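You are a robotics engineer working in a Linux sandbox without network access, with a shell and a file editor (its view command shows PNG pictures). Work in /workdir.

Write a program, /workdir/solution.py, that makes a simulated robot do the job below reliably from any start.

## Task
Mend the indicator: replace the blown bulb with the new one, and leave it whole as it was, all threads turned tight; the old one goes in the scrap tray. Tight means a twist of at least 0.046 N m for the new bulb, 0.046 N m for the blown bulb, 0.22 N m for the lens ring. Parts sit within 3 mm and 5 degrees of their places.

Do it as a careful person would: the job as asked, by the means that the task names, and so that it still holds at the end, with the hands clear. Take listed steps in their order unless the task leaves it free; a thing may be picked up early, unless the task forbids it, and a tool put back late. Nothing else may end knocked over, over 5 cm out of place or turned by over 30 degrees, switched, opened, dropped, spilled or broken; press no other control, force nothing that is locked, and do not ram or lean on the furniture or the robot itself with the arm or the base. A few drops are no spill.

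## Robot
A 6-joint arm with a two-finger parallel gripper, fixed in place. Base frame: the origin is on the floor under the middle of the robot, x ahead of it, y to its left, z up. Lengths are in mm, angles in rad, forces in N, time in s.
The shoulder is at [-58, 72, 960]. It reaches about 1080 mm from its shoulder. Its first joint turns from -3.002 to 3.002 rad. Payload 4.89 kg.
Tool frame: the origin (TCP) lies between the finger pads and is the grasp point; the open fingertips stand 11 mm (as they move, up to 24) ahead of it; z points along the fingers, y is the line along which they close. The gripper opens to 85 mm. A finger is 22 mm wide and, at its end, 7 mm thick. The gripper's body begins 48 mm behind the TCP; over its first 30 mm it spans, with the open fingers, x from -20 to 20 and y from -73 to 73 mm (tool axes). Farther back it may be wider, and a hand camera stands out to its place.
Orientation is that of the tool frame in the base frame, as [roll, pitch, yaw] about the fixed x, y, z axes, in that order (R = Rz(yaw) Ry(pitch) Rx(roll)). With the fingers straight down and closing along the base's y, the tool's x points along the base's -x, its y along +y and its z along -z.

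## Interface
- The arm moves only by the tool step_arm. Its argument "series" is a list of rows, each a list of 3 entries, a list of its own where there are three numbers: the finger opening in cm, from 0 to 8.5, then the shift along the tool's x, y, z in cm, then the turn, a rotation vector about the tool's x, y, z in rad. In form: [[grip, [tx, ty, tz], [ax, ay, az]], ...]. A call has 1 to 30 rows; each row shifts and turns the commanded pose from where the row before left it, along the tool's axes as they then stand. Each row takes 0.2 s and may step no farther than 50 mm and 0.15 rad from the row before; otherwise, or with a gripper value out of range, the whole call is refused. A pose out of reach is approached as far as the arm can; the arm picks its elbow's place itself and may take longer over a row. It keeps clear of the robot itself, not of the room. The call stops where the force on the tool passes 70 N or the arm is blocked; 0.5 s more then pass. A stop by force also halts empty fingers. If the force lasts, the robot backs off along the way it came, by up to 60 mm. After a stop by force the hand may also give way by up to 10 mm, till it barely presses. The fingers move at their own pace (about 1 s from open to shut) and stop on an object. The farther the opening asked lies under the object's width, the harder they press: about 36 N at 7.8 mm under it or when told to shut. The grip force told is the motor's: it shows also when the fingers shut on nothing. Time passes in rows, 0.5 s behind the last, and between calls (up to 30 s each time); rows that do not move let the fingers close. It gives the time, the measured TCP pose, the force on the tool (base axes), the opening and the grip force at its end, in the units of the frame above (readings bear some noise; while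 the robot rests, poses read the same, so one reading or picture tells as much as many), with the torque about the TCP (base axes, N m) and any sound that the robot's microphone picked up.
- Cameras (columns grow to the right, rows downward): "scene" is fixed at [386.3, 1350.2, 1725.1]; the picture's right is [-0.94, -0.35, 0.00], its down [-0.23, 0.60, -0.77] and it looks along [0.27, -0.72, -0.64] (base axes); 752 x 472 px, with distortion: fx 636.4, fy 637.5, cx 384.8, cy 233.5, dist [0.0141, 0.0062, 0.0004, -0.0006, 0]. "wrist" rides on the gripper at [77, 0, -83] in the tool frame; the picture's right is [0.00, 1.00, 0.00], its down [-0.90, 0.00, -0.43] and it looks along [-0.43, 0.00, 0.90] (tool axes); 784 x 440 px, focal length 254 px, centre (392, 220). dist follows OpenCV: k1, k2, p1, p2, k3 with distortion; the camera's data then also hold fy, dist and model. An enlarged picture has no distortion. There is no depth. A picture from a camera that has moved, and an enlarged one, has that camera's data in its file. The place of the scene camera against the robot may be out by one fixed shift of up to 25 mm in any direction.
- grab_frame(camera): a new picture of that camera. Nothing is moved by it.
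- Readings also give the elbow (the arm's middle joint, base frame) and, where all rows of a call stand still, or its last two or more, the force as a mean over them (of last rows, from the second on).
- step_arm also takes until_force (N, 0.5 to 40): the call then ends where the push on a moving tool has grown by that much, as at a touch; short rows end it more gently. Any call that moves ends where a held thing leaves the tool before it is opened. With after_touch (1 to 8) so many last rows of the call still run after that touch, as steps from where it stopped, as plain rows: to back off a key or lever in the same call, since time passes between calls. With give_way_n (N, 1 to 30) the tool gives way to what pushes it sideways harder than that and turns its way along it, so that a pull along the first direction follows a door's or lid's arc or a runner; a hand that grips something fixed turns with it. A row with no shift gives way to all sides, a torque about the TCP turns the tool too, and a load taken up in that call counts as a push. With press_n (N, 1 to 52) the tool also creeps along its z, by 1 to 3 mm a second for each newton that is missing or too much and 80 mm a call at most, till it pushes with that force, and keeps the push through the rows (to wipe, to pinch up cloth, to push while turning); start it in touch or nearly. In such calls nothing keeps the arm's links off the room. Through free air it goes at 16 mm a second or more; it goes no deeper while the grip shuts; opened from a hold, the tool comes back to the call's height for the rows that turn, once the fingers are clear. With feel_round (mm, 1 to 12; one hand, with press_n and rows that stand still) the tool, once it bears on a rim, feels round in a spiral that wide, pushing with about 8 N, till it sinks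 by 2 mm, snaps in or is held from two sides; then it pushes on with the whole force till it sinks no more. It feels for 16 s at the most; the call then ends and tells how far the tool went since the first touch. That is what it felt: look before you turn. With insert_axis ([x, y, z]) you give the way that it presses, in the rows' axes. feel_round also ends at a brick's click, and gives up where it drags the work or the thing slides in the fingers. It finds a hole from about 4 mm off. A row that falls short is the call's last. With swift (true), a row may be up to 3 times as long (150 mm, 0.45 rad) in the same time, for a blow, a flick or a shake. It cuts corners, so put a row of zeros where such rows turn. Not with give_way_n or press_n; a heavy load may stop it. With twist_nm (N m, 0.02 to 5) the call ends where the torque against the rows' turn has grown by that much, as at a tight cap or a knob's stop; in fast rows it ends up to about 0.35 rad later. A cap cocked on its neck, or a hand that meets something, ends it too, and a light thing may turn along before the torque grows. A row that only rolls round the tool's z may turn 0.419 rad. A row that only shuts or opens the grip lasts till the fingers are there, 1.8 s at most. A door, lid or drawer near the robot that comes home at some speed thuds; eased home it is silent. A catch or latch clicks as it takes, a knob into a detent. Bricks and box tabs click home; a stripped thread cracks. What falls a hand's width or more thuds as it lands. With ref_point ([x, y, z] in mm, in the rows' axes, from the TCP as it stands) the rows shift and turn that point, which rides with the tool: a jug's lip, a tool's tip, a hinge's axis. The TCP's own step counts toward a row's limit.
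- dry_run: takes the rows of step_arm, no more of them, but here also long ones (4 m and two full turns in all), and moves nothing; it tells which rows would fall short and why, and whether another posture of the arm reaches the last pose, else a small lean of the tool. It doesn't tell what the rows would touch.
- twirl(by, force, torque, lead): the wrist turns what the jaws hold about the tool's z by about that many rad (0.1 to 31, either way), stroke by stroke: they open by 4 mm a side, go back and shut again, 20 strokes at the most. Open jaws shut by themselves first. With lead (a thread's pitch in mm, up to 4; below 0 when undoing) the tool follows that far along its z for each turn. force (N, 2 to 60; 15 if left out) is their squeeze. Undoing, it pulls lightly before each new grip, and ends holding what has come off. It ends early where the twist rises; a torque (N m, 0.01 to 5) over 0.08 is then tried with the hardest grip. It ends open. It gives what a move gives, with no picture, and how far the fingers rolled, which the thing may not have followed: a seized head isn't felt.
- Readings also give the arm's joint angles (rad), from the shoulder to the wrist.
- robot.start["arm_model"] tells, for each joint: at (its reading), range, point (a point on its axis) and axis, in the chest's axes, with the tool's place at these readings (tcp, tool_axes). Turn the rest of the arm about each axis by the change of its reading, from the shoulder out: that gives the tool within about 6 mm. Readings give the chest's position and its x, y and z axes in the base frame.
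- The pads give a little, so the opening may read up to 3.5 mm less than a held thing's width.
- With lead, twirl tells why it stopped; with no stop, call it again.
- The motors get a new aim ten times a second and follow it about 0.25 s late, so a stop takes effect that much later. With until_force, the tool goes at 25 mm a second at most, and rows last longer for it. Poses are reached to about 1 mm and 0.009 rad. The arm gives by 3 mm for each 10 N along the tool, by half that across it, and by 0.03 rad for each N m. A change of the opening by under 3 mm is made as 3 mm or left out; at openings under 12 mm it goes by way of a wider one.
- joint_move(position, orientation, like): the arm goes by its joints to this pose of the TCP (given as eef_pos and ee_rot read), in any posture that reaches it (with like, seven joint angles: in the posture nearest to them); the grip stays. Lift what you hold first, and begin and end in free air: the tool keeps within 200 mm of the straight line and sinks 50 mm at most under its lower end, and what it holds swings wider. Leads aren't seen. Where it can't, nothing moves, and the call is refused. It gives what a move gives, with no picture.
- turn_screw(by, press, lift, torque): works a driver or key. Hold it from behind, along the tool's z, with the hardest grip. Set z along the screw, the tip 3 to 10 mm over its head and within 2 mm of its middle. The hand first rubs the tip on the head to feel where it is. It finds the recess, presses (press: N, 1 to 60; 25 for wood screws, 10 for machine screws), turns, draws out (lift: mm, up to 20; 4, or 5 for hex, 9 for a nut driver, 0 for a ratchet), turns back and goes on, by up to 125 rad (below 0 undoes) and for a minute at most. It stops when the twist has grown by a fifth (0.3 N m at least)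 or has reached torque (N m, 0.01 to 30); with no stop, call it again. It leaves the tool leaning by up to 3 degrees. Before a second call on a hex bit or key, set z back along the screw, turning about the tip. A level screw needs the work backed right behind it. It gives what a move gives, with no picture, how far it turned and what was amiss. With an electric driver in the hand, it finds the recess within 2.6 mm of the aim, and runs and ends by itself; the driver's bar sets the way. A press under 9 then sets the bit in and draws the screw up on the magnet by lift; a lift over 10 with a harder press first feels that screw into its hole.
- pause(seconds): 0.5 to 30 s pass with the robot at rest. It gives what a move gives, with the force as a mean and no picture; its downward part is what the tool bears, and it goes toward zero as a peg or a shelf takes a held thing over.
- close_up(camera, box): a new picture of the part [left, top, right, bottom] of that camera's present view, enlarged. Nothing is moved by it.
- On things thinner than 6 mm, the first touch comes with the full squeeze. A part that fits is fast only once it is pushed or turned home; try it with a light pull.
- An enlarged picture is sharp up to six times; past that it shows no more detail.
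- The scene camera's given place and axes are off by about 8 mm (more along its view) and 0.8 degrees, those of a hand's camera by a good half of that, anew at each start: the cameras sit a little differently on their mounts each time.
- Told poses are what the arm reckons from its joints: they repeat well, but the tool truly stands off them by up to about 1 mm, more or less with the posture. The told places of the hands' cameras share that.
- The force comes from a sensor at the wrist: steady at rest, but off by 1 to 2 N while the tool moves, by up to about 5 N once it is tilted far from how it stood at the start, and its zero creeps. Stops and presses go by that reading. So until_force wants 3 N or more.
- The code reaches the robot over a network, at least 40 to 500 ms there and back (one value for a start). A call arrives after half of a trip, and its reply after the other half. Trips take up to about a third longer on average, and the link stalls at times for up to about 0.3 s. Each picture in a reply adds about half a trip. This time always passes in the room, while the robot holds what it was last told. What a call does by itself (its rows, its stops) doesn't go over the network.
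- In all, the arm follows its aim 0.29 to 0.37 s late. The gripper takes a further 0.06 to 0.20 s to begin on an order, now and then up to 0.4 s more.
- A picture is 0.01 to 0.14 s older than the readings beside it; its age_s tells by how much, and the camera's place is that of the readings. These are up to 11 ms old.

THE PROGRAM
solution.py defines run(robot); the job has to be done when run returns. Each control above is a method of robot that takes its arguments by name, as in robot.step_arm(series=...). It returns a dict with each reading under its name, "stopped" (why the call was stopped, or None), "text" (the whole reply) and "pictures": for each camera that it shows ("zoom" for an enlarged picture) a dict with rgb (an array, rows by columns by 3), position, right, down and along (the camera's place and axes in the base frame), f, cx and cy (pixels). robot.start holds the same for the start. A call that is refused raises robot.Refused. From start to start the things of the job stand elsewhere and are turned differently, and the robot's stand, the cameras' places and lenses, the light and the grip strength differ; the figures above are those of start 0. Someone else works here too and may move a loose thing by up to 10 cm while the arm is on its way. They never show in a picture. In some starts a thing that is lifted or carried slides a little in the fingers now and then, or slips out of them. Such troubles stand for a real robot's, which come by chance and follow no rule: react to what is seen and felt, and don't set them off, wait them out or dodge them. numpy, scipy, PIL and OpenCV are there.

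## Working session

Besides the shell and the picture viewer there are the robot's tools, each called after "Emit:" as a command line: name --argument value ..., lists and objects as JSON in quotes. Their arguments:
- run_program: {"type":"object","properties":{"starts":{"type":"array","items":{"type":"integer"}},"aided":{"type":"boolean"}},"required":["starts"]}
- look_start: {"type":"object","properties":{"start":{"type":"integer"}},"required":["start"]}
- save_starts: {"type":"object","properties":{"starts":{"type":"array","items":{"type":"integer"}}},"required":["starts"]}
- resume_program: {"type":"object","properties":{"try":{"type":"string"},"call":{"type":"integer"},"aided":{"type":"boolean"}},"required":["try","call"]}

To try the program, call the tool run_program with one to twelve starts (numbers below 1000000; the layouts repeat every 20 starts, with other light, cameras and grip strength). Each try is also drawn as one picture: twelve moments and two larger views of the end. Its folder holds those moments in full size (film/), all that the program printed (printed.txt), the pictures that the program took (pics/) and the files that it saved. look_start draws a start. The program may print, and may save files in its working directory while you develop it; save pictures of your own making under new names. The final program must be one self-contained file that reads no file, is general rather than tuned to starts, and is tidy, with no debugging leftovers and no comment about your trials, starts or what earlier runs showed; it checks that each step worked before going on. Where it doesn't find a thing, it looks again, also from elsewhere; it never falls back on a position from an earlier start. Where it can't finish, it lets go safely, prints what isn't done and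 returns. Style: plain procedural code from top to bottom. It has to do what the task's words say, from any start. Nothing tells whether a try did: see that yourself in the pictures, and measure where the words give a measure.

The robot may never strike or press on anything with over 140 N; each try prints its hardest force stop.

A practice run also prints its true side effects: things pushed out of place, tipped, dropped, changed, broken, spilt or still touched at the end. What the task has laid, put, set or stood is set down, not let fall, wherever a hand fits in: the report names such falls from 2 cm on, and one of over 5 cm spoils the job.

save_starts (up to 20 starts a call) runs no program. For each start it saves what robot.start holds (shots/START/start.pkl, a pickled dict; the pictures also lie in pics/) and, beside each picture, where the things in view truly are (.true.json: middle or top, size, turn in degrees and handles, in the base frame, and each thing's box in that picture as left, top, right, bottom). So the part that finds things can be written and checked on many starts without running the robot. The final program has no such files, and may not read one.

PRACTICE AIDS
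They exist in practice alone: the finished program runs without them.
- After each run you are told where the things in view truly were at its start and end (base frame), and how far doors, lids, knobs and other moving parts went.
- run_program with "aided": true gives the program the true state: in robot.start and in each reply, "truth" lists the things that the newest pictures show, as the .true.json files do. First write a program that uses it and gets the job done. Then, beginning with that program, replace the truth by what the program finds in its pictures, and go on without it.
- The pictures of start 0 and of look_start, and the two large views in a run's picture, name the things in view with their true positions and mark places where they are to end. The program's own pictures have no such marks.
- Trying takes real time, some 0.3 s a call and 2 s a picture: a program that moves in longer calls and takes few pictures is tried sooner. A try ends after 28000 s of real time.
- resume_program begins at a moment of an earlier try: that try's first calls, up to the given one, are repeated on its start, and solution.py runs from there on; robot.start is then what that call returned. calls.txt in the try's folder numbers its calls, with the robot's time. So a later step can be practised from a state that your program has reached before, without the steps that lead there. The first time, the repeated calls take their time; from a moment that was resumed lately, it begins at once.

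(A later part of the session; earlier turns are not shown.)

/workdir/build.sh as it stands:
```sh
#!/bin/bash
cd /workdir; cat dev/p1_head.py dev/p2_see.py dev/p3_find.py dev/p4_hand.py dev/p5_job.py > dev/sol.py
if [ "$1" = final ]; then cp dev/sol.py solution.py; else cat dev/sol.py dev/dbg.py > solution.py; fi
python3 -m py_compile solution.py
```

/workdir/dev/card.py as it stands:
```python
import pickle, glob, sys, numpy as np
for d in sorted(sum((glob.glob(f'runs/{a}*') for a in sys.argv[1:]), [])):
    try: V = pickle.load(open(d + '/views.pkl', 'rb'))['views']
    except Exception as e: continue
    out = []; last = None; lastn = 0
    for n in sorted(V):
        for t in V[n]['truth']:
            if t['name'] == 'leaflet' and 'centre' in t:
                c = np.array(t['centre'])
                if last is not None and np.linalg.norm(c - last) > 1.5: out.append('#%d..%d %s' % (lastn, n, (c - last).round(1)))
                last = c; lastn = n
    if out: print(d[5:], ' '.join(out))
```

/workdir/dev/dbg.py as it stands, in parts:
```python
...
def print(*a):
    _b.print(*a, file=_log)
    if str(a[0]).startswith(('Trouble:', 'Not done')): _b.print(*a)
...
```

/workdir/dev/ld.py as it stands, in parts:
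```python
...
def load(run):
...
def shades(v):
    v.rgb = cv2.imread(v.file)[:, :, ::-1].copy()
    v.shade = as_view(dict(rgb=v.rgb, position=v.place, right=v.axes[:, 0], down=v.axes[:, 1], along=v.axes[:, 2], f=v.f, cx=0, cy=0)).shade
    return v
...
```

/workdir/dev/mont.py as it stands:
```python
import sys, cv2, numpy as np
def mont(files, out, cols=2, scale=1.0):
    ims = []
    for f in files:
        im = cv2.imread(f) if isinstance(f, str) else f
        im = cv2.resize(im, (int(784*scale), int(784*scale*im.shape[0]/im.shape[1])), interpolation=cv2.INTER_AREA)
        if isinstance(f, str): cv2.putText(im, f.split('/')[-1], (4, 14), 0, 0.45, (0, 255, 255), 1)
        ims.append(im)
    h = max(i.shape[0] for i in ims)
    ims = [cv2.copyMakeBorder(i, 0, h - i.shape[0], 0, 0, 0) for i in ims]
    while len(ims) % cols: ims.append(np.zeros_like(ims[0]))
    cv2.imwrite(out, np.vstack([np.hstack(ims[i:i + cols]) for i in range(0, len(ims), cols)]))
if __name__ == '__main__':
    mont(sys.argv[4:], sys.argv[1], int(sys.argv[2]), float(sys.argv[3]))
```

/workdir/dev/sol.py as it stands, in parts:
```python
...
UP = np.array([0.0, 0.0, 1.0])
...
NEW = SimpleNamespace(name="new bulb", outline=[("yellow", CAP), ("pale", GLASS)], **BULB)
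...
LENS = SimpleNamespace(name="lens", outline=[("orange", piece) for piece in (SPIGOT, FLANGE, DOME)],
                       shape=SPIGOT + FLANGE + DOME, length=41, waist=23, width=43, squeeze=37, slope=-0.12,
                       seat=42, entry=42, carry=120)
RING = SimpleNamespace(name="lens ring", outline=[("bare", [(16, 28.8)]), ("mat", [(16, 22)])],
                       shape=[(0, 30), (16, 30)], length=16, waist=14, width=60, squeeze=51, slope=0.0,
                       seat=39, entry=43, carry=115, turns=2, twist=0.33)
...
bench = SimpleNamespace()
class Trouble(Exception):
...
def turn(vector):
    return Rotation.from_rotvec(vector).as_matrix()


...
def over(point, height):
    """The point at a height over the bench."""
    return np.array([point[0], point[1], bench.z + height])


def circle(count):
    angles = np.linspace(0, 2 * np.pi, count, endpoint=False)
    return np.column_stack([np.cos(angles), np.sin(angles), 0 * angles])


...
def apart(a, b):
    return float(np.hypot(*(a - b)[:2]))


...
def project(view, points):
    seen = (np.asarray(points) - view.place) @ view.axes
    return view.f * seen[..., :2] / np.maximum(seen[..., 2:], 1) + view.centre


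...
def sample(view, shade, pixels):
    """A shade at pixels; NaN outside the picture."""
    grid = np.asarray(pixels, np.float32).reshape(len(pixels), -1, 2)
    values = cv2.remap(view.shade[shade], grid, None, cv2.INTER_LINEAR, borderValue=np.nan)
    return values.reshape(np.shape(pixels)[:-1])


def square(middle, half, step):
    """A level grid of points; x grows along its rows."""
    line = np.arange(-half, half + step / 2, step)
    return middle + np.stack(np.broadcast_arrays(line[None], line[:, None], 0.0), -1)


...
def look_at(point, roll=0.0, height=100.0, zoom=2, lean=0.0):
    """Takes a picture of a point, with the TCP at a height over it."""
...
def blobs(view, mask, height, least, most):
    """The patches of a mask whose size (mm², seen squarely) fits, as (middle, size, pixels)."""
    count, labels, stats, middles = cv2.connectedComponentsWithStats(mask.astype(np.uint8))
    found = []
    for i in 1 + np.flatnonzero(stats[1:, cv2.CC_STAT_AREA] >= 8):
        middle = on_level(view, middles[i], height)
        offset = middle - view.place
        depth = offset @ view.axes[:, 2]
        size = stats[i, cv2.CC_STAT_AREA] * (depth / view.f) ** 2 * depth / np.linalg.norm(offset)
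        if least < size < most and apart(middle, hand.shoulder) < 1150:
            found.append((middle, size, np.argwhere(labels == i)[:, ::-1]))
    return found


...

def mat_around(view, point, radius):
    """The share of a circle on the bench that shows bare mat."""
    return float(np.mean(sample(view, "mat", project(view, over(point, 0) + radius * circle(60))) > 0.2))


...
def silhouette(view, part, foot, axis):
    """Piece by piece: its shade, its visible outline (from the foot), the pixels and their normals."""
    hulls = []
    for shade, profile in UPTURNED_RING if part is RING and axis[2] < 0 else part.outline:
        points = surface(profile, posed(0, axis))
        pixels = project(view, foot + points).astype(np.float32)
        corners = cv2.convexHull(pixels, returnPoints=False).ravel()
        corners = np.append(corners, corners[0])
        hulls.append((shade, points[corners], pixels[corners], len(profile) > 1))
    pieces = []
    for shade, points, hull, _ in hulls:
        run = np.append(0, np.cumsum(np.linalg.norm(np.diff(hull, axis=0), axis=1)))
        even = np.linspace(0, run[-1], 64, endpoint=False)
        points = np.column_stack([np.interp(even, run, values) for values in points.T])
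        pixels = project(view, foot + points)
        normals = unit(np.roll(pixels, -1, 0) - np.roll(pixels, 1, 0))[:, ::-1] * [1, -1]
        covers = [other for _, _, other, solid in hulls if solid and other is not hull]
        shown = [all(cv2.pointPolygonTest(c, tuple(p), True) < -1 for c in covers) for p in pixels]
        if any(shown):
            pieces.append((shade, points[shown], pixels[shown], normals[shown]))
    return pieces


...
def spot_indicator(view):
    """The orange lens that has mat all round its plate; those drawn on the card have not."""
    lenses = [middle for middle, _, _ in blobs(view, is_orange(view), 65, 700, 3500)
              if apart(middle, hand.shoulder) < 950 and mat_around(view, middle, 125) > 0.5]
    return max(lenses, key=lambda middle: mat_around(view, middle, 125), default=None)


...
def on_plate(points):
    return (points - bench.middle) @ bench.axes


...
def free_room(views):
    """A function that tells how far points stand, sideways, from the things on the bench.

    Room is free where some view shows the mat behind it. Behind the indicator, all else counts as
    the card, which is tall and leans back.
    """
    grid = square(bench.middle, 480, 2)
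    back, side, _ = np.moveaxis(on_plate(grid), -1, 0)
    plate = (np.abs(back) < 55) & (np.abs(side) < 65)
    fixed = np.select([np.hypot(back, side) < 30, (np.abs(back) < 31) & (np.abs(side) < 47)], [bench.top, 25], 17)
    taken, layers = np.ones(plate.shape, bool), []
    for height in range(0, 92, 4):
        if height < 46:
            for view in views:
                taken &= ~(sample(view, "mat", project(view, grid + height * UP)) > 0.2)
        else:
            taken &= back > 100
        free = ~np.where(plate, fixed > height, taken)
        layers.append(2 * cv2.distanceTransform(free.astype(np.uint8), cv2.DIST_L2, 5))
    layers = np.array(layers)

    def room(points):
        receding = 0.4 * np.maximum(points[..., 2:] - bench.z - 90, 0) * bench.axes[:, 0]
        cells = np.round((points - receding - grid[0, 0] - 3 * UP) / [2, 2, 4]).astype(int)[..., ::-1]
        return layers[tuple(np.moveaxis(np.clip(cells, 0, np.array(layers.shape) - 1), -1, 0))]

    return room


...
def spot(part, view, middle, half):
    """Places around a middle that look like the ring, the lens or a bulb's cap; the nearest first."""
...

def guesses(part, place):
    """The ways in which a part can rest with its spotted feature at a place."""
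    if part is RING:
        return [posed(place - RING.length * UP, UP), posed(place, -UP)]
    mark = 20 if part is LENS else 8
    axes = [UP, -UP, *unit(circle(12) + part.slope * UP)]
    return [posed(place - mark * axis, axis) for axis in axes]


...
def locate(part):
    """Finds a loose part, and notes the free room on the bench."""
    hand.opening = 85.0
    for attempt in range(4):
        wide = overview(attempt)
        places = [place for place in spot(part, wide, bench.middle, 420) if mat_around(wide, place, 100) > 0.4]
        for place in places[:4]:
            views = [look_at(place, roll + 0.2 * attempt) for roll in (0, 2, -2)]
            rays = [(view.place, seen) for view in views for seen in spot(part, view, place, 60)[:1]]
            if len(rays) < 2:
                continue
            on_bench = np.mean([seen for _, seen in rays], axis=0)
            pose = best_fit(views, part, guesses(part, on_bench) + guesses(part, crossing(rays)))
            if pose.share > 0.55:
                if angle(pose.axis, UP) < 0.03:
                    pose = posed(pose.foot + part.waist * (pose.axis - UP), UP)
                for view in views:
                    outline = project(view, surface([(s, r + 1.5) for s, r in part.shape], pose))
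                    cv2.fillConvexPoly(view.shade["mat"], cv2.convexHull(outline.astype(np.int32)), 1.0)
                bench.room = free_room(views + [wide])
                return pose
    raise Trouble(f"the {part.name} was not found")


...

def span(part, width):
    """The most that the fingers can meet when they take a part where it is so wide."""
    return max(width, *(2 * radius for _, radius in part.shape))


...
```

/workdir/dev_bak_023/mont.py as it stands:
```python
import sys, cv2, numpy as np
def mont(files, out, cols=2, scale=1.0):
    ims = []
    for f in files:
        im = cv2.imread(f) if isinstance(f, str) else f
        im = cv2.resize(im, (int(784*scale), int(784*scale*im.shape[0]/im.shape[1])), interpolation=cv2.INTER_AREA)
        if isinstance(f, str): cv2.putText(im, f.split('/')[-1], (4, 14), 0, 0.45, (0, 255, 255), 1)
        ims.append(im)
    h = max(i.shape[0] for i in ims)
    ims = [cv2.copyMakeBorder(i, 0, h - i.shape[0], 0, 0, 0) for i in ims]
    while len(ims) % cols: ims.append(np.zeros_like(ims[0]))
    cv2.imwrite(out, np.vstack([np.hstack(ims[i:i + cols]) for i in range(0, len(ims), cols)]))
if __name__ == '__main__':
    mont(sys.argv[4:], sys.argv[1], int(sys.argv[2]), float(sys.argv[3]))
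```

```bash
cd /workdir && cat dev/ld.py; cat > dev/card2.py <<'EOF'
import pickle, sys, numpy as np
np.set_printoptions(precision=0, suppress=True)
d = sys.argv[1]; a, b = map(int, sys.argv[2:4])
D = pickle.load(open(f'runs/{d}/views.pkl', 'rb')); V = D['views']; B = D['bench']
for n in sorted(V):
    if a <= n <= b:
        card = [t['centre'] for t in V[n]['truth'] if t['name'] == 'leaflet']
        print(n, V[n]['p'], 'plate', (V[n]['p'] - B['middle']) @ B['axes'], 'z', np.round(V[n]['R'][:, 2], 2).tolist(), 'x', np.round(V[n]['R'][:, 0], 2).tolist(), card)
EOF
python3 dev/card2.py 036_start280 80 136; python3 dev/card2.py 036_start289 80 136; python3 dev/card2.py 034_start230 130 160; python3 dev/card2.py 031_start235 170 200; ls runs/036_start289/pics | head -60
```

```text
from sol import *
import sol, pickle, glob
from mont import mont
np.set_printoptions(precision=2, suppress=True, linewidth=170)
def load(run):
    d = pickle.load(open(f'runs/{run}/views.pkl', 'rb'))
    files = [f for f in sorted(glob.glob(f'runs/{run}/pics/*.png')) if '/000_' not in f]
    for i in [i for i, f in enumerate(files) if 'scene' in f][::-1]: del files[i:i + 2]
    assert len(files) == len(d['views']), (len(files), len(d['views']))
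    vars(bench).update(d['bench']); hand.shoulder = d['shoulder']
    out = {}
    for f, (n, v) in zip(files, sorted(d['views'].items())):
        out[n] = SimpleNamespace(file=f, n=n, **v)
    return out
def shades(v):
    v.rgb = cv2.imread(v.file)[:, :, ::-1].copy()
    v.shade = as_view(dict(rgb=v.rgb, position=v.place, right=v.axes[:, 0], down=v.axes[:, 1], along=v.axes[:, 2], f=v.f, cx=0, cy=0)).shade
    return v
def true(v, name):
    return [t for t in v.truth if t['name'].endswith(name) and 'centre' in t][0]
def draw(v, part, pose, im=None, colour=(0, 0, 255), k=1):
    im = cv2.resize(v.rgb[:, :, ::-1], None, fx=k, fy=k, interpolation=cv2.INTER_CUBIC) if im is None else im
    for _, _, px, _ in silhouette(v, part, pose.foot, pose.axis):
        for p in px: cv2.circle(im, tuple(np.round((p + .5) * k - .5).astype(int).tolist()), 1, colour, -1)
    return im
def crop(im, v, point, half, k=1):
    u, w = (project(v, point) * k).astype(int)
    im = cv2.copyMakeBorder(im, half, half, half, half, 0)
    return im[w:w + 2 * half, u:u + 2 * half]
80 [ 659.  450. 1019.] plate [-40.   0. 280.] z [0.01, -0.0, -1.0] x [-0.89, -0.45, -0.0] [[990.0, 514.0, 873.0]]
82 [717. 218. 933.] plate [  17. -232.  194.] z [0.0, 0.0, -1.0] x [-0.99, -0.13, -0.0] [[990.0, 514.0, 873.0]]
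84 [ 659.  450. 1019.] plate [-40.   0. 280.] z [-0.0, -0.0, -1.0] x [-0.89, -0.45, 0.0] [[990.0, 514.0, 873.0]]
86 [722. 630. 849.] plate [ 23. 179. 110.] z [0.08, 0.06, -0.99] x [-0.81, -0.58, -0.1] [[990.0, 514.0, 873.0]]
88 [722. 630. 849.] plate [ 24. 179. 110.] z [0.09, 0.06, -0.99] x [-0.18, 0.98, 0.04] [[990.0, 514.0, 873.0]]
92 [723. 629. 849.] plate [ 24. 179. 110.] z [0.08, 0.06, -0.99] x [0.86, -0.51, 0.04] [[990.0, 514.0, 873.0]]
95 [753. 622. 817.] plate [ 54. 172.  79.] z [0.27, -0.11, -0.96] x [-0.89, 0.36, -0.29] [[990.0, 514.0, 873.0]]
102 [549. 531. 839.] plate [-150.   81.  100.] z [-0.01, 0.0, -1.0] x [-0.81, -0.59, 0.0] [[990.0, 514.0, 873.0]]
110 [ 660.  449. 1019.] plate [-39.  -1. 280.] z [-0.0, 0.0, -1.0] x [-0.89, -0.45, 0.0] [[990.0, 514.0, 873.0]]
112 [880. 400. 847.] plate [180. -50. 109.] z [0.05, 0.01, -1.0] x [-0.95, -0.3, -0.05] [[990.0, 514.0, 873.0]]
115 [880. 402. 849.] plate [181. -48. 111.] z [0.05, 0.01, -1.0] x [0.12, 0.99, 0.02] [[997.0, 507.0, 873.0]]
118 [880. 402. 849.] plate [181. -49. 111.] z [0.05, 0.02, -1.0] x [0.67, -0.74, 0.02] [[997.0, 508.0, 873.0]]
120 [715. 222. 849.] plate [  15. -229.  110.] z [-0.0, -0.0, -1.0] x [-0.99, -0.13, 0.0] [[997.0, 508.0, 873.0]]
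123 [715. 222. 849.] plate [  15. -229.  110.] z [-0.0, 0.0, -1.0] x [0.3, 0.96, 0.0] [[997.0, 508.0, 873.0]]
126 [715. 221. 849.] plate [  15. -229.  110.] z [0.0, -0.0, -1.0] x [0.53, -0.85, 0.0] [[997.0, 508.0, 873.0]]
128 [543. 622. 850.] plate [-156.  172.  111.] z [-0.0, 0.01, -1.0] x [-0.74, -0.67, -0.0] []
130 [544. 622. 850.] plate [-155.  172.  111.] z [-0.0, -0.0, -1.0] x [-0.3, 0.95, -0.0] []
133 [543. 622. 849.] plate [-156.  172.  110.] z [0.0, 0.0, -1.0] x [0.92, -0.39, -0.0] []
136 [575. 602. 816.] plate [-124.  152.   77.] z [-0.55, 0.33, -0.76] x [-0.65, 0.4, 0.65] [[997.0, 508.0, 873.0]]
80 [ 560.  351. 1021.] plate [-40.   1. 280.] z [0.0, -0.0, -1.0] x [-0.93, -0.38, -0.0] [[869.0, 389.0, 873.0]]
82 [618. 117. 934.] plate [  17. -233.  193.] z [0.0, -0.0, -1.0] x [-1.0, 0.03, -0.0] [[869.0, 389.0, 873.0]]
84 [ 560.  350. 1020.] plate [-40.  -0. 280.] z [0.0, 0.0, -1.0] x [-0.92, -0.38, -0.0] [[869.0, 389.0, 873.0]]
86 [508. 436. 850.] plate [-93.  86. 110.] z [-0.0, 0.0, -1.0] x [-0.85, -0.52, 0.0] [[869.0, 389.0, 873.0]]
88 [508. 436. 850.] plate [-93.  86. 110.] z [0.0, 0.0, -1.0] x [-0.12, 0.99, 0.0] [[869.0, 389.0, 873.0]]
91 [508. 436. 850.] plate [-93.  86. 110.] z [-0.0, 0.0, -1.0] x [0.83, -0.55, -0.0] [[869.0, 389.0, 873.0]]
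95 [498. 409. 816.] plate [-103.   59.   76.] z [0.0, -0.0, -1.0] x [0.24, 0.97, 0.0] [[869.0, 389.0, 873.0]]
102 [379. 373. 840.] plate [-221.   23.  100.] z [-0.0, -0.0, -1.0] x [-0.83, -0.55, 0.0] []
109 [ 560.  350. 1020.] plate [-41.  -0. 280.] z [0.0, 0.0, -1.0] x [-0.93, -0.38, -0.0] [[869.0, 389.0, 873.0]]
111 [617. 119. 849.] plate [  16. -231.  109.] z [-0.01, 0.01, -1.0] x [-1.0, 0.03, 0.01] [[869.0, 389.0, 873.0]]
114 [618. 120. 850.] plate [  17. -231.  110.] z [0.0, -0.0, -1.0] x [0.44, 0.9, -0.0] [[869.0, 389.0, 873.0]]
117 [618. 120. 850.] plate [  17. -231.  110.] z [0.0, -0.0, -1.0] x [0.39, -0.92, 0.0] [[869.0, 389.0, 873.0]]
120 [814. 221. 850.] plate [ 213. -130.  110.] z [0.0, -0.01, -1.0] x [-0.99, -0.11, -0.0] [[869.0, 389.0, 873.0]]
122 [814. 221. 850.] plate [ 213. -130.  110.] z [0.0, -0.0, -1.0] x [0.31, 0.95, -0.0] [[882.0, 384.0, 873.0]]
126 [814. 220. 851.] plate [ 213. -130.  111.] z [-0.0, 0.0, -1.0] x [0.51, -0.86, -0.0] [[883.0, 384.0, 873.0]]
128 [516. 609. 850.] plate [-84. 259. 110.] z [0.0, -0.0, -1.0] x [-0.73, -0.68, -0.0] [[883.0, 384.0, 873.0]]
130 [517. 610. 850.] plate [-83. 260. 110.] z [0.0, -0.0, -1.0] x [-0.32, 0.95, -0.0] [[883.0, 384.0, 873.0]]
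133 [517. 610. 850.] plate [-83. 259. 110.] z [-0.0, 0.0, -1.0] x [0.92, -0.38, -0.0] [[883.0, 384.0, 873.0]]
136 [549. 593. 818.] plate [-52. 243.  78.] z [-0.55, 0.33, -0.77] x [-0.66, 0.39, 0.64] [[883.0, 384.0, 873.0]]
130 [669. 171. 861.] plate [ -81. -128.  122.] z [-0.0, -0.0, -1.0] x [0.36, 0.93, -0.0] [[980.0, 360.0, 873.0]]
133 [669. 172. 861.] plate [ -81. -128.  122.] z [-0.0, 0.0, -1.0] x [0.47, -0.88, -0.0] [[980.0, 360.0, 873.0]]
136 [670. 169. 823.] plate [ -79. -131.   84.] z [0.0, -0.0, -1.0] x [-1.0, 0.0, -0.0] [[980.0, 360.0, 873.0]]
140 [ 709.  300. 1019.] plate [-40.   0. 279.] z [0.0, -0.0, -1.0] x [-0.97, -0.24, -0.0] [[980.0, 360.0, 873.0]]
142 [938. 224. 863.] plate [188. -75. 124.] z [0.05, -0.0, -1.0] x [-0.99, -0.1, -0.05] [[990.0, 361.0, 873.0]]
144 [938. 225. 859.] plate [188. -75. 119.] z [0.04, 0.01, -1.0] x [0.32, 0.95, 0.02] [[1016.0, 349.0, 873.0]]
147 [937. 225. 862.] plate [187. -75. 122.] z [0.05, 0.0, -1.0] x [0.5, -0.86, 0.02] [[1016.0, 349.0, 873.0]]
149 [679.  96. 860.] plate [ -71. -203.  121.] z [0.0, -0.0, -1.0] x [-1.0, 0.06, -0.0] [[1016.0, 349.0, 873.0]]
151 [679.  95. 861.] plate [ -71. -204.  122.] z [0.0, 0.0, -1.0] x [0.47, 0.88, 0.0] [[1016.0, 349.0, 873.0]]
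154 [680.  95. 861.] plate [ -70. -204.  122.] z [-0.0, 0.0, -1.0] x [0.35, -0.93, -0.0] [[1016.0, 349.0, 873.0]]
157 [680.  92. 823.] plate [ -69. -208.   83.] z [-0.0, -0.0, -1.0] x [-0.99, 0.13, 0.0] [[1016.0, 349.0, 873.0]]
170 [620. 173. 862.] plate [ -81. -127.  122.] z [0.0, -0.0, -1.0] x [0.35, 0.94, -0.0] [[944.0, 416.0, 873.0]]
173 [619. 173. 862.] plate [ -81. -127.  122.] z [-0.0, -0.0, -1.0] x [0.47, -0.88, 0.0] [[944.0, 416.0, 873.0]]
176 [620. 170. 824.] plate [ -80. -130.   84.] z [-0.0, 0.0, -1.0] x [-1.0, -0.0, 0.0] [[944.0, 416.0, 873.0]]
181 [ 661.  300. 1020.] plate [-40.   0. 279.] z [0.0, -0.0, -1.0] x [-0.97, -0.26, 0.0] [[944.0, 416.0, 873.0]]
183 [896. 293. 864.] plate [196.  -7. 124.] z [0.0, -0.01, -1.0] x [-0.98, -0.18, -0.0] [[962.0, 417.0, 873.0]]
185 [897. 294. 861.] plate [196.  -5. 120.] z [-0.0, 0.01, -1.0] x [0.23, 0.97, 0.01] [[986.0, 404.0, 873.0]]
188 [897. 294. 861.] plate [196.  -6. 121.] z [-0.0, -0.01, -1.0] x [0.58, -0.82, 0.0] [[986.0, 404.0, 873.0]]
190 [527. 187. 862.] plate [-173. -113.  122.] z [0.0, 0.0, -1.0] x [-0.99, -0.11, -0.0] []
192 [527. 188. 862.] plate [-174. -112.  122.] z [0.0, 0.0, -1.0] x [0.31, 0.95, 0.0] []
195 [526. 188. 862.] plate [-174. -112.  122.] z [-0.0, 0.0, -1.0] x [0.51, -0.86, -0.0] []
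198 [520. 182. 824.] plate [-181. -118.   84.] z [0.0, 0.0, -1.0] x [-0.99, -0.13, -0.0] []
000_scene.json
000_scene.png
000_wrist.json
000_wrist.png
004_wrist.json
004_wrist.png
006_zoom.json
006_zoom.png
009_zoom.json
009_zoom.png
011_zoom.json
011_zoom.png
014_zoom.json
014_zoom.png
016_zoom.json
016_zoom.png
019_zoom.json
019_zoom.png
022_wrist.json
022_wrist.png
066_wrist.json
066_wrist.png
082_wrist.json
082_wrist.png
085_zoom.json
085_zoom.png
105_wrist.json
105_wrist.png
107_zoom.json
107_zoom.png
109_wrist.json
109_wrist.png
111_zoom.json
111_zoom.png
114_zoom.json
114_zoom.png
117_zoom.json
117_zoom.png
122_zoom.json
122_zoom.png
130_zoom.json
130_zoom.png
138_wrist.json
138_wrist.png
140_zoom.json
140_zoom.png
144_zoom.json
144_zoom.png
147_zoom.json
147_zoom.png
151_zoom.json
151_zoom.png
153_zoom.json
153_zoom.png
158_zoom.json
158_zoom.png
160_zoom.json
160_zoom.png
162_zoom.json
162_zoom.png
```

```bash
cd /workdir && cat > dev/gaps.py <<'EOF'
from ld import *
import sys, os
from multiprocessing import Pool
def one(run):
    try: V = load(run)
    except Exception as e: return []
    out = []
    bench.top = 83
    wides = [v for v in V.values() if abs(v.p[2] - bench.z - 280) < 3 and v.f < 300]
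    card = [t for v in V.values() for t in v.truth if t['name'] == 'leaflet']
    if not card: return []
    card = card[0]; R = turn(np.radians(card['yaw']) * UP)
    for v in wides[:1] + wides[4:]:
        shades(v); room = free_room([v])
        for part in (NEW, LENS, RING):
            for place in spot(part, v, bench.middle, 420):
                if mat_around(v, place, 100) <= 0.4: continue
                q = (place - card['centre']) @ R
                d = np.abs(q[:2]) - np.array(card['size'][:2]) / 2
                true_gap = np.linalg.norm(np.maximum(d, 0)) + min(d.max(), 0)
                real = [t['name'] for t in v.truth if 'centre' in t and t['name'].split()[-1] in ('bulb', 'lens', 'ring') and apart(np.array(t['centre']), place) < 35]
                out.append((run, v.n, part.name, on_plate(place)[:2].round().tolist(), round(true_gap), float(room(over(place, 90))), real[:1]))
    return out
if __name__ == '__main__':
    runs = sorted(os.path.basename(d) for a in sys.argv[1:] for d in glob.glob(f'runs/{a}*'))
    with Pool(6) as p: res = sum(p.map(one, runs), [])
    pickle.dump(res, open('/tmp/gaps.pkl', 'wb'))
    print(len(res))
    for r in sorted(res, key=lambda r: r[5]):
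        if r[5] < 75 or r[4] < 60: print(*r)
EOF
nproc; time python3 dev/gaps.py 024 029 030 035 036 034 2>&1 | awk 'NR<130'
```

```text
2
1177
024_start120 16 new bulb [186.0, -45.0] -20 0.0 []
024_start120 109 new bulb [186.0, -45.0] -20 0.0 []
024_start120 169 new bulb [200.0, -40.0] -33 0.0 []
024_start120 200 new bulb [200.0, -41.0] -33 0.0 []
024_start136 17 new bulb [101.0, 167.0] 63 0.0 ['new bulb']
024_start136 17 new bulb [224.0, -231.0] -20 0.0 []
024_start136 85 new bulb [101.0, 167.0] 63 0.0 ['new bulb']
024_start136 85 new bulb [224.0, -231.0] -20 0.0 []
024_start136 110 new bulb [224.0, -231.0] -20 0.0 []
024_start136 158 new bulb [223.0, -231.0] -20 0.0 []
024_start136 189 new bulb [223.0, -231.0] -20 0.0 []
024_start138 116 new bulb [205.0, -175.0] -25 0.0 []
024_start138 190 new bulb [206.0, -173.0] -25 0.0 []
024_start146 16 new bulb [220.0, -64.0] -22 0.0 []
024_start146 82 new bulb [220.0, -63.0] -22 0.0 []
024_start146 107 new bulb [220.0, -63.0] -22 0.0 []
024_start146 147 new bulb [219.0, -51.0] -22 0.0 []
024_start146 147 new bulb [220.0, -83.0] -21 0.0 []
024_start146 177 new bulb [220.0, -64.0] -22 0.0 []
024_start146 215 new bulb [219.0, -51.0] -23 0.0 []
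024_start146 215 new bulb [220.0, -83.0] -21 0.0 []
024_start152 17 lens [174.0, 8.0] -61 0.0 []
024_start152 85 lens [174.0, 9.0] -62 0.0 []
024_start152 112 lens [174.0, 8.0] -61 0.0 []
024_start152 152 lens [174.0, 9.0] -61 0.0 []
024_start152 183 lens [174.0, 9.0] -61 0.0 []
024_start157 17 new bulb [198.0, -70.0] -23 0.0 []
024_start157 17 new bulb [196.0, -116.0] -23 0.0 []
024_start157 86 new bulb [197.0, -71.0] -22 0.0 []
024_start157 86 new bulb [195.0, -114.0] -22 0.0 []
024_start157 111 new bulb [197.0, -71.0] -22 0.0 []
024_start157 111 new bulb [196.0, -114.0] -22 0.0 []
024_start157 158 new bulb [217.0, -124.0] -41 0.0 []
024_start157 189 new bulb [217.0, -124.0] -41 0.0 []
029_start200 160 new bulb [183.0, -72.0] -23 0.0 []
029_start203 17 new bulb [235.0, -175.0] -25 0.0 []
029_start203 85 new bulb [235.0, -177.0] -25 0.0 []
029_start203 110 new bulb [235.0, -175.0] -25 0.0 []
029_start203 148 new bulb [234.0, -175.0] -24 0.0 []
029_start203 178 new bulb [235.0, -175.0] -25 0.0 []
029_start205 17 new bulb [177.0, -74.0] -20 0.0 []
029_start205 17 lens [227.0, -86.0] -65 0.0 []
029_start205 85 new bulb [177.0, -74.0] -21 0.0 []
029_start205 85 lens [227.0, -86.0] -65 0.0 []
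029_start205 127 new bulb [177.0, -75.0] -21 0.0 []
029_start205 127 lens [227.0, -86.0] -65 0.0 []
029_start205 173 new bulb [177.0, -75.0] -20 0.0 []
029_start205 173 lens [226.0, -86.0] -65 0.0 []
029_start205 203 new bulb [177.0, -75.0] -21 0.0 []
029_start205 203 lens [227.0, -86.0] -65 0.0 []
029_start206 16 new bulb [217.0, -46.0] -22 0.0 []
029_start206 83 new bulb [218.0, -46.0] -23 0.0 []
029_start206 108 new bulb [218.0, -47.0] -23 0.0 []
029_start206 149 new bulb [218.0, -46.0] -23 0.0 []
029_start206 180 new bulb [218.0, -46.0] -23 0.0 []
029_start206 201 new bulb [218.0, -45.0] -23 0.0 []
029_start207 17 new bulb [241.0, -283.0] -21 0.0 []
029_start207 84 new bulb [241.0, -283.0] -20 0.0 []
029_start207 123 new bulb [242.0, -283.0] -21 0.0 []
029_start207 154 new bulb [242.0, -283.0] -21 0.0 []
029_start208 17 new bulb [253.0, -186.0] -21 0.0 []
029_start208 86 new bulb [254.0, -186.0] -22 0.0 []
029_start208 125 new bulb [254.0, -186.0] -21 0.0 []
029_start208 156 new bulb [253.0, -185.0] -21 0.0 []
029_start209 17 new bulb [212.0, -123.0] -23 0.0 []
029_start209 85 new bulb [212.0, -122.0] -23 0.0 []
029_start209 113 new bulb [212.0, -122.0] -23 0.0 []
029_start209 169 new bulb [232.0, -131.0] -42 0.0 []
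029_start209 200 new bulb [232.0, -131.0] -42 0.0 []
029_start210 17 lens [194.0, -78.0] -67 0.0 []
029_start210 83 lens [194.0, -79.0] -68 0.0 []
029_start210 122 lens [194.0, -78.0] -68 0.0 []
029_start210 152 lens [194.0, -78.0] -68 0.0 []
029_start211 16 new bulb [249.0, -268.0] -20 0.0 []
029_start211 83 new bulb [249.0, -268.0] -19 0.0 []
029_start211 124 new bulb [249.0, -268.0] -19 0.0 []
029_start211 155 new bulb [249.0, -267.0] -20 0.0 []
030_start205 17 new bulb [177.0, -75.0] -21 0.0 []
030_start205 17 lens [227.0, -86.0] -64 0.0 []
030_start205 85 new bulb [177.0, -75.0] -21 0.0 []
030_start205 85 lens [227.0, -86.0] -64 0.0 []
030_start205 127 new bulb [178.0, -75.0] -21 0.0 []
030_start205 200 new bulb [177.0, -75.0] -21 0.0 []
030_start205 230 new bulb [177.0, -75.0] -21 0.0 []
030_start205 230 lens [227.0, -86.0] -65 0.0 []
030_start210 17 lens [194.0, -78.0] -67 0.0 []
030_start210 84 lens [195.0, -78.0] -68 0.0 []
030_start210 151 lens [194.0, -78.0] -68 0.0 []
030_start210 181 lens [194.0, -78.0] -67 0.0 []
030_start213 17 new bulb [245.0, -57.0] -25 0.0 []
030_start213 85 new bulb [245.0, -56.0] -25 0.0 []
030_start213 149 new bulb [245.0, -58.0] -25 0.0 []
030_start213 180 new bulb [245.0, -56.0] -25 0.0 []
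034_start222 16 new bulb [242.0, -146.0] -24 0.0 []
034_start222 83 new bulb [242.0, -145.0] -24 0.0 []
034_start222 122 new bulb [241.0, -147.0] -23 0.0 []
034_start222 153 new bulb [242.0, -146.0] -24 0.0 []
034_start222 182 new bulb [242.0, -147.0] -24 0.0 []
034_start222 216 new bulb [242.0, -149.0] -24 0.0 []
034_start224 16 new bulb [224.0, -237.0] -18 0.0 []
034_start224 90 new bulb [223.0, -236.0] -18 0.0 []
034_start224 94 new bulb [224.0, -237.0] -18 0.0 []
034_start224 134 new bulb [223.0, -237.0] -18 0.0 []
034_start224 165 new bulb [224.0, -237.0] -18 0.0 []
034_start227 166 new bulb [245.0, -293.0] -22 0.0 []
034_start227 170 new bulb [243.0, -288.0] -21 0.0 []
034_start227 182 new bulb [244.0, -292.0] -21 0.0 []
034_start227 186 new bulb [243.0, -288.0] -21 0.0 []
034_start227 198 new bulb [245.0, -292.0] -22 0.0 []
034_start227 202 new bulb [242.0, -287.0] -20 0.0 []
034_start227 215 new bulb [244.0, -291.0] -21 0.0 []
034_start227 219 new bulb [243.0, -289.0] -21 0.0 []
034_start227 232 new bulb [244.0, -292.0] -21 0.0 []
034_start227 236 new bulb [243.0, -288.0] -20 0.0 []
034_start227 248 new bulb [244.0, -292.0] -21 0.0 []
034_start227 252 new bulb [243.0, -288.0] -20 0.0 []
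034_start228 17 new bulb [250.0, -176.0] -23 0.0 []
034_start228 90 new bulb [252.0, -178.0] -24 0.0 []
034_start228 94 new bulb [251.0, -178.0] -23 0.0 []
034_start228 133 new bulb [251.0, -178.0] -23 0.0 []
034_start228 164 new bulb [250.0, -176.0] -23 0.0 []
034_start228 192 new bulb [250.0, -176.0] -23 0.0 []
034_start228 227 new bulb [251.0, -177.0] -23 0.0 []
034_start228 256 new bulb [251.0, -177.0] -23 0.0 []
034_start230 17 new bulb [147.0, -71.0] -20 0.0 []
034_start230 17 lens [192.0, -74.0] -65 0.0 []
034_start230 86 new bulb [147.0, -72.0] -20 0.0 []
034_start230 86 lens [192.0, -73.0] -65 0.0 []
real	0m40.365s
user	1m14.895s
sys	0m3.282s
```

```bash
cd /workdir && python3 - <<'EOF'
import pickle, collections
res = pickle.load(open('/tmp/gaps.pkl','rb'))
card=[r for r in res if r[4] < 5]
print('on card', len(card), 'max room', max(r[5] for r in card), [r for r in card if r[5]>0][:10])
print('real with little room:')
for r in res:
    if r[6] and r[5] < 70: print(r)
print('least true gap of real', sorted({(r[4], int(r[0][-3:])%20) for r in res if r[6]})[:12])
print('false off card', collections.Counter((r[2], tuple(int(round(x/20))*20 for x in r[3])) for r in res if not r[6] and r[4]>=5).most_common(20))
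EOF
```

```text
on card 238 max room 0.0 []
real with little room:
('024_start136', 17, 'new bulb', [101.0, 167.0], 63, 0.0, ['new bulb'])
('024_start136', 85, 'new bulb', [101.0, 167.0], 63, 0.0, ['new bulb'])
('024_start146', 16, 'new bulb', [97.0, 191.0], 78, 66.78759765625, ['new bulb'])
('024_start146', 82, 'new bulb', [96.0, 191.0], 78, 67.181396484375, ['new bulb'])
('029_start203', 17, 'new bulb', [88.0, 115.0], 97, 16.799999237060547, ['new bulb'])
('029_start203', 85, 'new bulb', [88.0, 115.0], 97, 16.799999237060547, ['new bulb'])
('029_start205', 85, 'new bulb', [38.0, -237.0], 146, 65.5751953125, ['blown bulb'])
('029_start205', 127, 'new bulb', [38.0, -237.0], 146, 64.393798828125, ['blown bulb'])
('029_start205', 173, 'new bulb', [37.0, -237.0], 146, 65.5751953125, ['blown bulb'])
('029_start205', 203, 'new bulb', [38.0, -237.0], 146, 65.181396484375, ['blown bulb'])
('029_start206', 16, 'new bulb', [96.0, 192.0], 78, 47.181396484375, ['new bulb'])
('029_start206', 83, 'new bulb', [96.0, 193.0], 77, 43.181396484375, ['new bulb'])
('030_start205', 85, 'new bulb', [36.0, -235.0], 146, 67.968994140625, ['blown bulb'])
('030_start205', 127, 'new bulb', [36.0, -235.0], 146, 68.36279296875, ['blown bulb'])
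('030_start205', 200, 'new bulb', [36.0, -234.0], 146, 68.36279296875, ['blown bulb'])
('030_start205', 230, 'new bulb', [36.0, -234.0], 146, 67.5751953125, ['blown bulb'])
('030_start213', 17, 'new bulb', [132.0, 82.0], 94, 17.181400299072266, ['new bulb'])
('030_start213', 85, 'new bulb', [133.0, 82.0], 94, 17.181400299072266, ['new bulb'])
('034_start233', 16, 'new bulb', [132.0, 82.0], 95, 16.787599563598633, ['new bulb'])
('034_start233', 84, 'new bulb', [131.0, 82.0], 95, 17.181400299072266, ['new bulb'])
('035_start263', 17, 'new bulb', [88.0, 117.0], 97, 15.593799591064453, ['new bulb'])
('035_start263', 85, 'new bulb', [88.0, 116.0], 97, 15.593799591064453, ['new bulb'])
('035_start263', 114, 'new bulb', [149.0, 33.0], 44, 46.78759765625, ['new bulb'])
('035_start265', 87, 'new bulb', [38.0, -235.0], 145, 67.544189453125, ['blown bulb'])
('035_start265', 122, 'new bulb', [39.0, -236.0], 145, 65.150390625, ['blown bulb'])
('035_start265', 161, 'new bulb', [38.0, -236.0], 145, 67.544189453125, ['blown bulb'])
('035_start265', 192, 'new bulb', [39.0, -235.0], 145, 67.93798828125, ['blown bulb'])
('035_start273', 16, 'new bulb', [132.0, 82.0], 95, 17.181400299072266, ['new bulb'])
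('035_start273', 89, 'new bulb', [132.0, 82.0], 94, 17.181400299072266, ['new bulb'])
('035_start273', 93, 'new bulb', [132.0, 82.0], 95, 17.181400299072266, ['new bulb'])
('036_start286', 16, 'new bulb', [97.0, 193.0], 77, 59.181396484375, ['new bulb'])
('036_start286', 83, 'new bulb', [97.0, 193.0], 78, 55.181396484375, ['new bulb'])
('036_start296', 17, 'new bulb', [100.0, 166.0], 61, 2.0, ['new bulb'])
('036_start296', 85, 'new bulb', [100.0, 166.0], 60, 2.0, ['new bulb'])
least true gap of real [(44, 3), (60, 16), (61, 16), (63, 16), (77, 6), (78, 6), (87, 12), (93, 12), (94, 13), (95, 13), (97, 3), (102, 1)]
false off card [(('new bulb', (20, -240)), 1), (('lens', (20, 0)), 1), (('lens ring', (-120, -40)), 1)]
```

```bash
cd /workdir && cat > dev/mask.py <<'EOF'
from ld import *
ims = []
for run in ('024_start136', '036_start286', '029_start203', '030_start213'):
    V = load(run); bench.top = 83
    v = shades([v for v in V.values() if abs(v.p[2] - bench.z - 280) < 3 and v.f < 300][0])
    room = free_room([v])
    g = square(bench.middle, 400, 2)
    top = cv2.remap(v.rgb[:, :, ::-1].copy(), project(v, g).astype(np.float32), None, cv2.INTER_LINEAR)
    r = room(g + 90 * UP)
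    top[r == 0] = top[r == 0] // 2 + np.array([0, 0, 127], np.uint8)
    for p in spot(NEW, v, bench.middle, 420):
        cv2.circle(top, tuple(((p - g[0, 0])[:2] / 2).astype(int).tolist()), 4, (0, 255, 255), 1)
    ims.append(top)
cv2.imwrite('data/mask.png', cv2.resize(np.vstack([np.hstack(ims[:2]), np.hstack(ims[2:])]), None, fx=1.3, fy=1.3))
EOF
python3 dev/mask.py
```

```text
(no output)
```

View /workdir/data/mask.png

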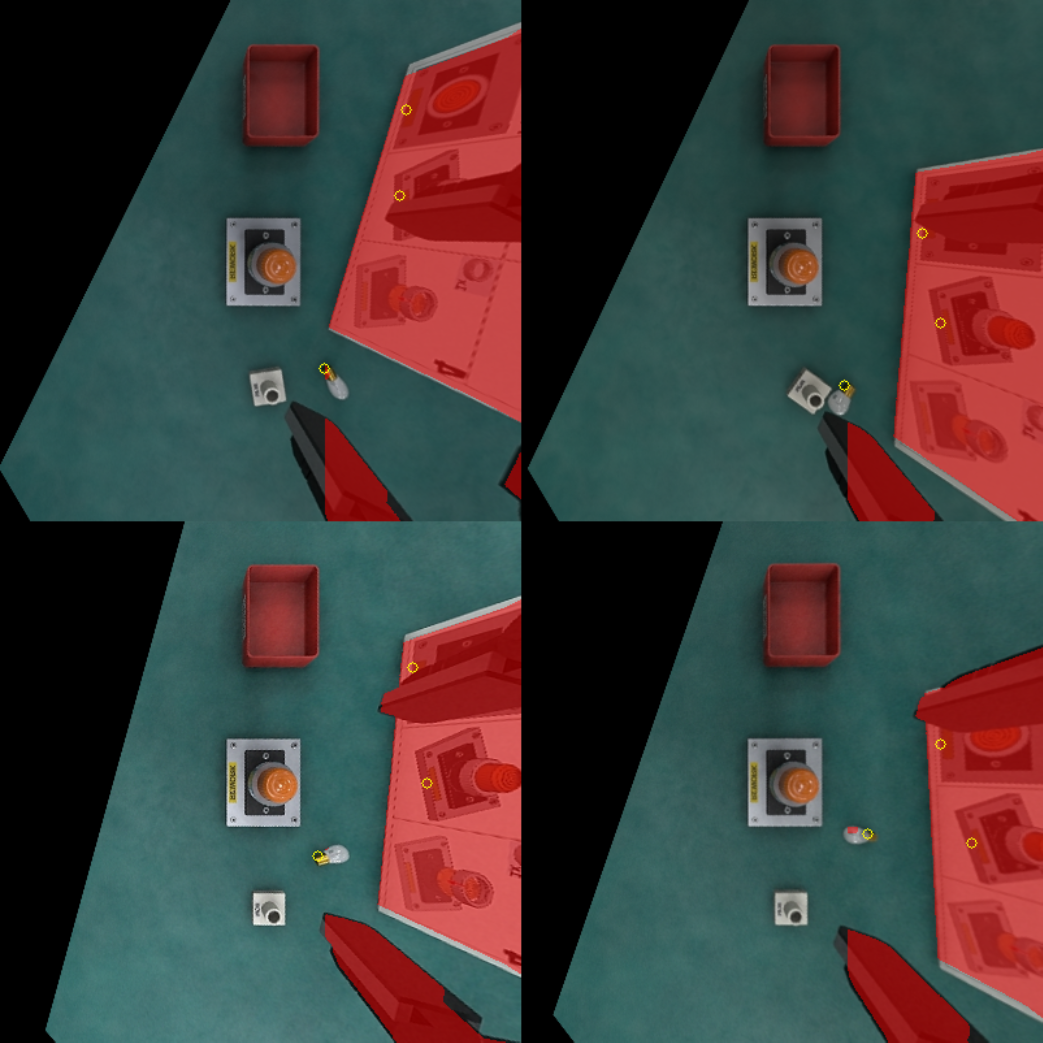

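```bash
cd /workdir && cp -r dev dev_bak_036 && python3 - <<'EOF'
import re
def sub(p, old, new, n=1):
    s=open(p).read(); assert s.count(old)>=1, (p, old); assert n is None or s.count(old)==n, (p, old, s.count(old)); open(p,'w').write(s.replace(old,new))
P2,P3='dev/p2_see.py','dev/p3_find.py'
sub(P2,'''def mat_around(view, point, radius):
    """The share of a circle on the bench that shows bare mat."""
    return float(np.mean(sample(view, "mat", project(view, over(point, 0) + radius * circle(60))) > 0.2))
''','''def around(view, shade, point, radius):
    """The share of a circle on the bench that shows a shade."""
    return float(np.mean(sample(view, shade, project(view, over(point, 0) + radius * circle(60))) > 0.2))
''')
sub(P2,'mat_around(view, middle, 125)','around(view, "mat", middle, 125)',2)
sub(P3,'''    Room is free where some view shows the mat behind it. Behind the indicator, all else counts as
    the card, which is tall and leans back.
''','''    Room is free where some view shows the mat behind it. Behind the indicator, all else that is
    wide counts as the card, which is tall and leans back.
''')
sub(P3,'''            taken &= back > 100
''','''            taken = cv2.morphologyEx(np.uint8(taken & (back > 100)), cv2.MORPH_OPEN, np.ones((11, 11))) > 0
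''')
sub(P3,'''def guesses(part, place):''','''def candidates(part, wide):
    """The places in an overview that are worth a close look, each with its distance from the card.

    What is drawn on the card does not count, and what lies in the scrap tray comes last.
    """
    room = free_room([wide])
    places = sorted(spot(part, wide, bench.middle, 420), key=lambda place: around(wide, "red", place, 35) > 0.3)
    found = [(place, room(over(place, 90))) for place in places if around(wide, "mat", place, 100) > 0.4]
    return [(place, gap) for place, gap in found if gap > 0][:4]


def guesses(part, place):''')
sub(P3,'''        places = [place for place in spot(part, wide, bench.middle, 420) if mat_around(wide, place, 100) > 0.4]
        for place in places[:4]:
            views = [look_at(place, roll + 0.2 * attempt) for roll in (0, 2, -2)]
''','''        for place, gap in candidates(part, wide):
            views = [look_at(place, roll + 0.2 * attempt, lean=0.4 if gap < 50 else 0) for roll in (0, 2, -2)]
''')
# names that hid module-level functions, and an unused one
sub(P2,'count, labels, stats, middles =','_, labels, stats, middles =')
sub(P2,'''        run = np.append(0, np.cumsum(np.linalg.norm(np.diff(hull, axis=0), axis=1)))
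        even = np.linspace(0, run[-1], 64, endpoint=False)
        points = np.column_stack([np.interp(even, run, values) for values in points.T])
''','''        way = np.append(0, np.cumsum(np.linalg.norm(np.diff(hull, axis=0), axis=1)))
        even = np.linspace(0, way[-1], 64, endpoint=False)
        points = np.column_stack([np.interp(even, way, values) for values in points.T])
''')
s=open('dev/p4_hand.py').read(); s=s.replace('span(part','widest(part'); open('dev/p4_hand.py','w').write(s)
EOF
./build.sh; grep -n "span(\|widest(\|mat_around" dev/sol.py; awk 'length > 120 {print FILENAME": "FNR": "length}' dev/sol.py
sed -i 's/for place in spot(part, v, bench.middle, 420):/for place, gap in candidates(part, v):/; /mat_around/d; s/float(room(over(place, 90))), real\[:1\])/float(gap), real[:1], round(around(v, "red", place, 35), 2))/; s/; room = free_room(\[v\])//' dev/gaps.py
cp /tmp/gaps.pkl /tmp/gaps0.pkl; time python3 dev/gaps.py 024 029 030 035 036 034 2>&1 | awk 'NR<60'
python3 - <<'EOF'
import pickle
a=pickle.load(open('/tmp/gaps0.pkl','rb')); b=pickle.load(open('/tmp/gaps.pkl','rb'))
print('real before', sum(bool(r[6]) for r in a), 'after', sum(bool(r[6]) for r in b), 'false after', [r for r in b if not r[6]])
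print('red share blown in tray', min(r[7] for r in b if r[6]==['blown bulb'] and abs(r[3][1])>150), 'others', sorted([(r[7], r[6]) for r in b if r[6] and not (r[6]==['blown bulb'] and abs(r[3][1])>150)])[-4:])
EOF
```

```text
663:def widest(part, width):
697:                cost += crowding(place, axes, widest(part, width) + 9)
717:    if not width - 3.5 < hand.reply["width"] < widest(part, width) + 2.5:
739:    hand.opening = widest(part, grip.width) + 9.0
939
035_start263 114 new bulb [149.0, 33.0] 44 46.78759765625 ['new bulb'] 0.0
029_start206 83 new bulb [96.0, 193.0] 77 55.181396484375 ['new bulb'] 0.0
036_start296 17 new bulb [100.0, 166.0] 61 57.119388580322266 ['new bulb'] 0.0
029_start206 16 new bulb [96.0, 192.0] 78 57.181396484375 ['new bulb'] 0.0
036_start296 85 new bulb [100.0, 166.0] 60 58.32558822631836 ['new bulb'] 0.0
024_start136 17 new bulb [101.0, 167.0] 63 59.91938781738281 ['new bulb'] 0.0
024_start136 85 new bulb [101.0, 167.0] 63 59.91938781738281 ['new bulb'] 0.0
036_start286 83 new bulb [97.0, 193.0] 78 65.181396484375 ['new bulb'] 0.0
029_start205 127 new bulb [38.0, -237.0] 146 66.756591796875 ['blown bulb'] 0.7
029_start205 173 new bulb [37.0, -237.0] 146 67.544189453125 ['blown bulb'] 0.73
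029_start205 203 new bulb [38.0, -237.0] 146 67.544189453125 ['blown bulb'] 0.72
035_start265 122 new bulb [39.0, -236.0] 145 67.90699005126953 ['blown bulb'] 0.72
029_start205 85 new bulb [38.0, -237.0] 146 67.93798828125 ['blown bulb'] 0.73
036_start286 16 new bulb [97.0, 193.0] 77 69.181396484375 ['new bulb'] 0.0
035_start265 161 new bulb [38.0, -236.0] 145 69.906982421875 ['blown bulb'] 0.73
030_start205 230 new bulb [36.0, -234.0] 146 69.93798828125 ['blown bulb'] 0.75
035_start265 87 new bulb [38.0, -235.0] 145 70.30078887939453 ['blown bulb'] 0.72
035_start265 192 new bulb [39.0, -235.0] 145 70.30078887939453 ['blown bulb'] 0.73
030_start205 85 new bulb [36.0, -235.0] 146 70.331787109375 ['blown bulb'] 0.75
030_start205 127 new bulb [36.0, -235.0] 146 70.331787109375 ['blown bulb'] 0.77
030_start205 200 new bulb [36.0, -234.0] 146 70.7255859375 ['blown bulb'] 0.75
036_start285 159 new bulb [32.0, -241.0] 153 71.968994140625 ['blown bulb'] 0.65
036_start285 190 new bulb [31.0, -241.0] 153 71.968994140625 ['blown bulb'] 0.65
036_start285 83 new bulb [32.0, -241.0] 153 72.36279296875 ['blown bulb'] 0.63
036_start285 118 new bulb [31.0, -241.0] 153 72.36279296875 ['blown bulb'] 0.65
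real before 936 after 936 false after [('034_start222', 182, 'new bulb', [19.0, -236.0], 205, 213.057373046875, [], 0.9), ('034_start222', 182, 'lens', [12.0, 3.0], 198, 199.5751953125, [], 0.3), ('034_start222', 182, 'lens ring', [-118.0, -30.0], 330, 332.0, [], 0.0)]
red share blown in tray 0.63 others [(0.33, ['indicator lens']), (0.33, ['indicator lens']), (0.33, ['indicator lens']), (0.33, ['indicator lens'])]
real	1m29.920s
user	2m47.860s
sys	0m8.117s
```

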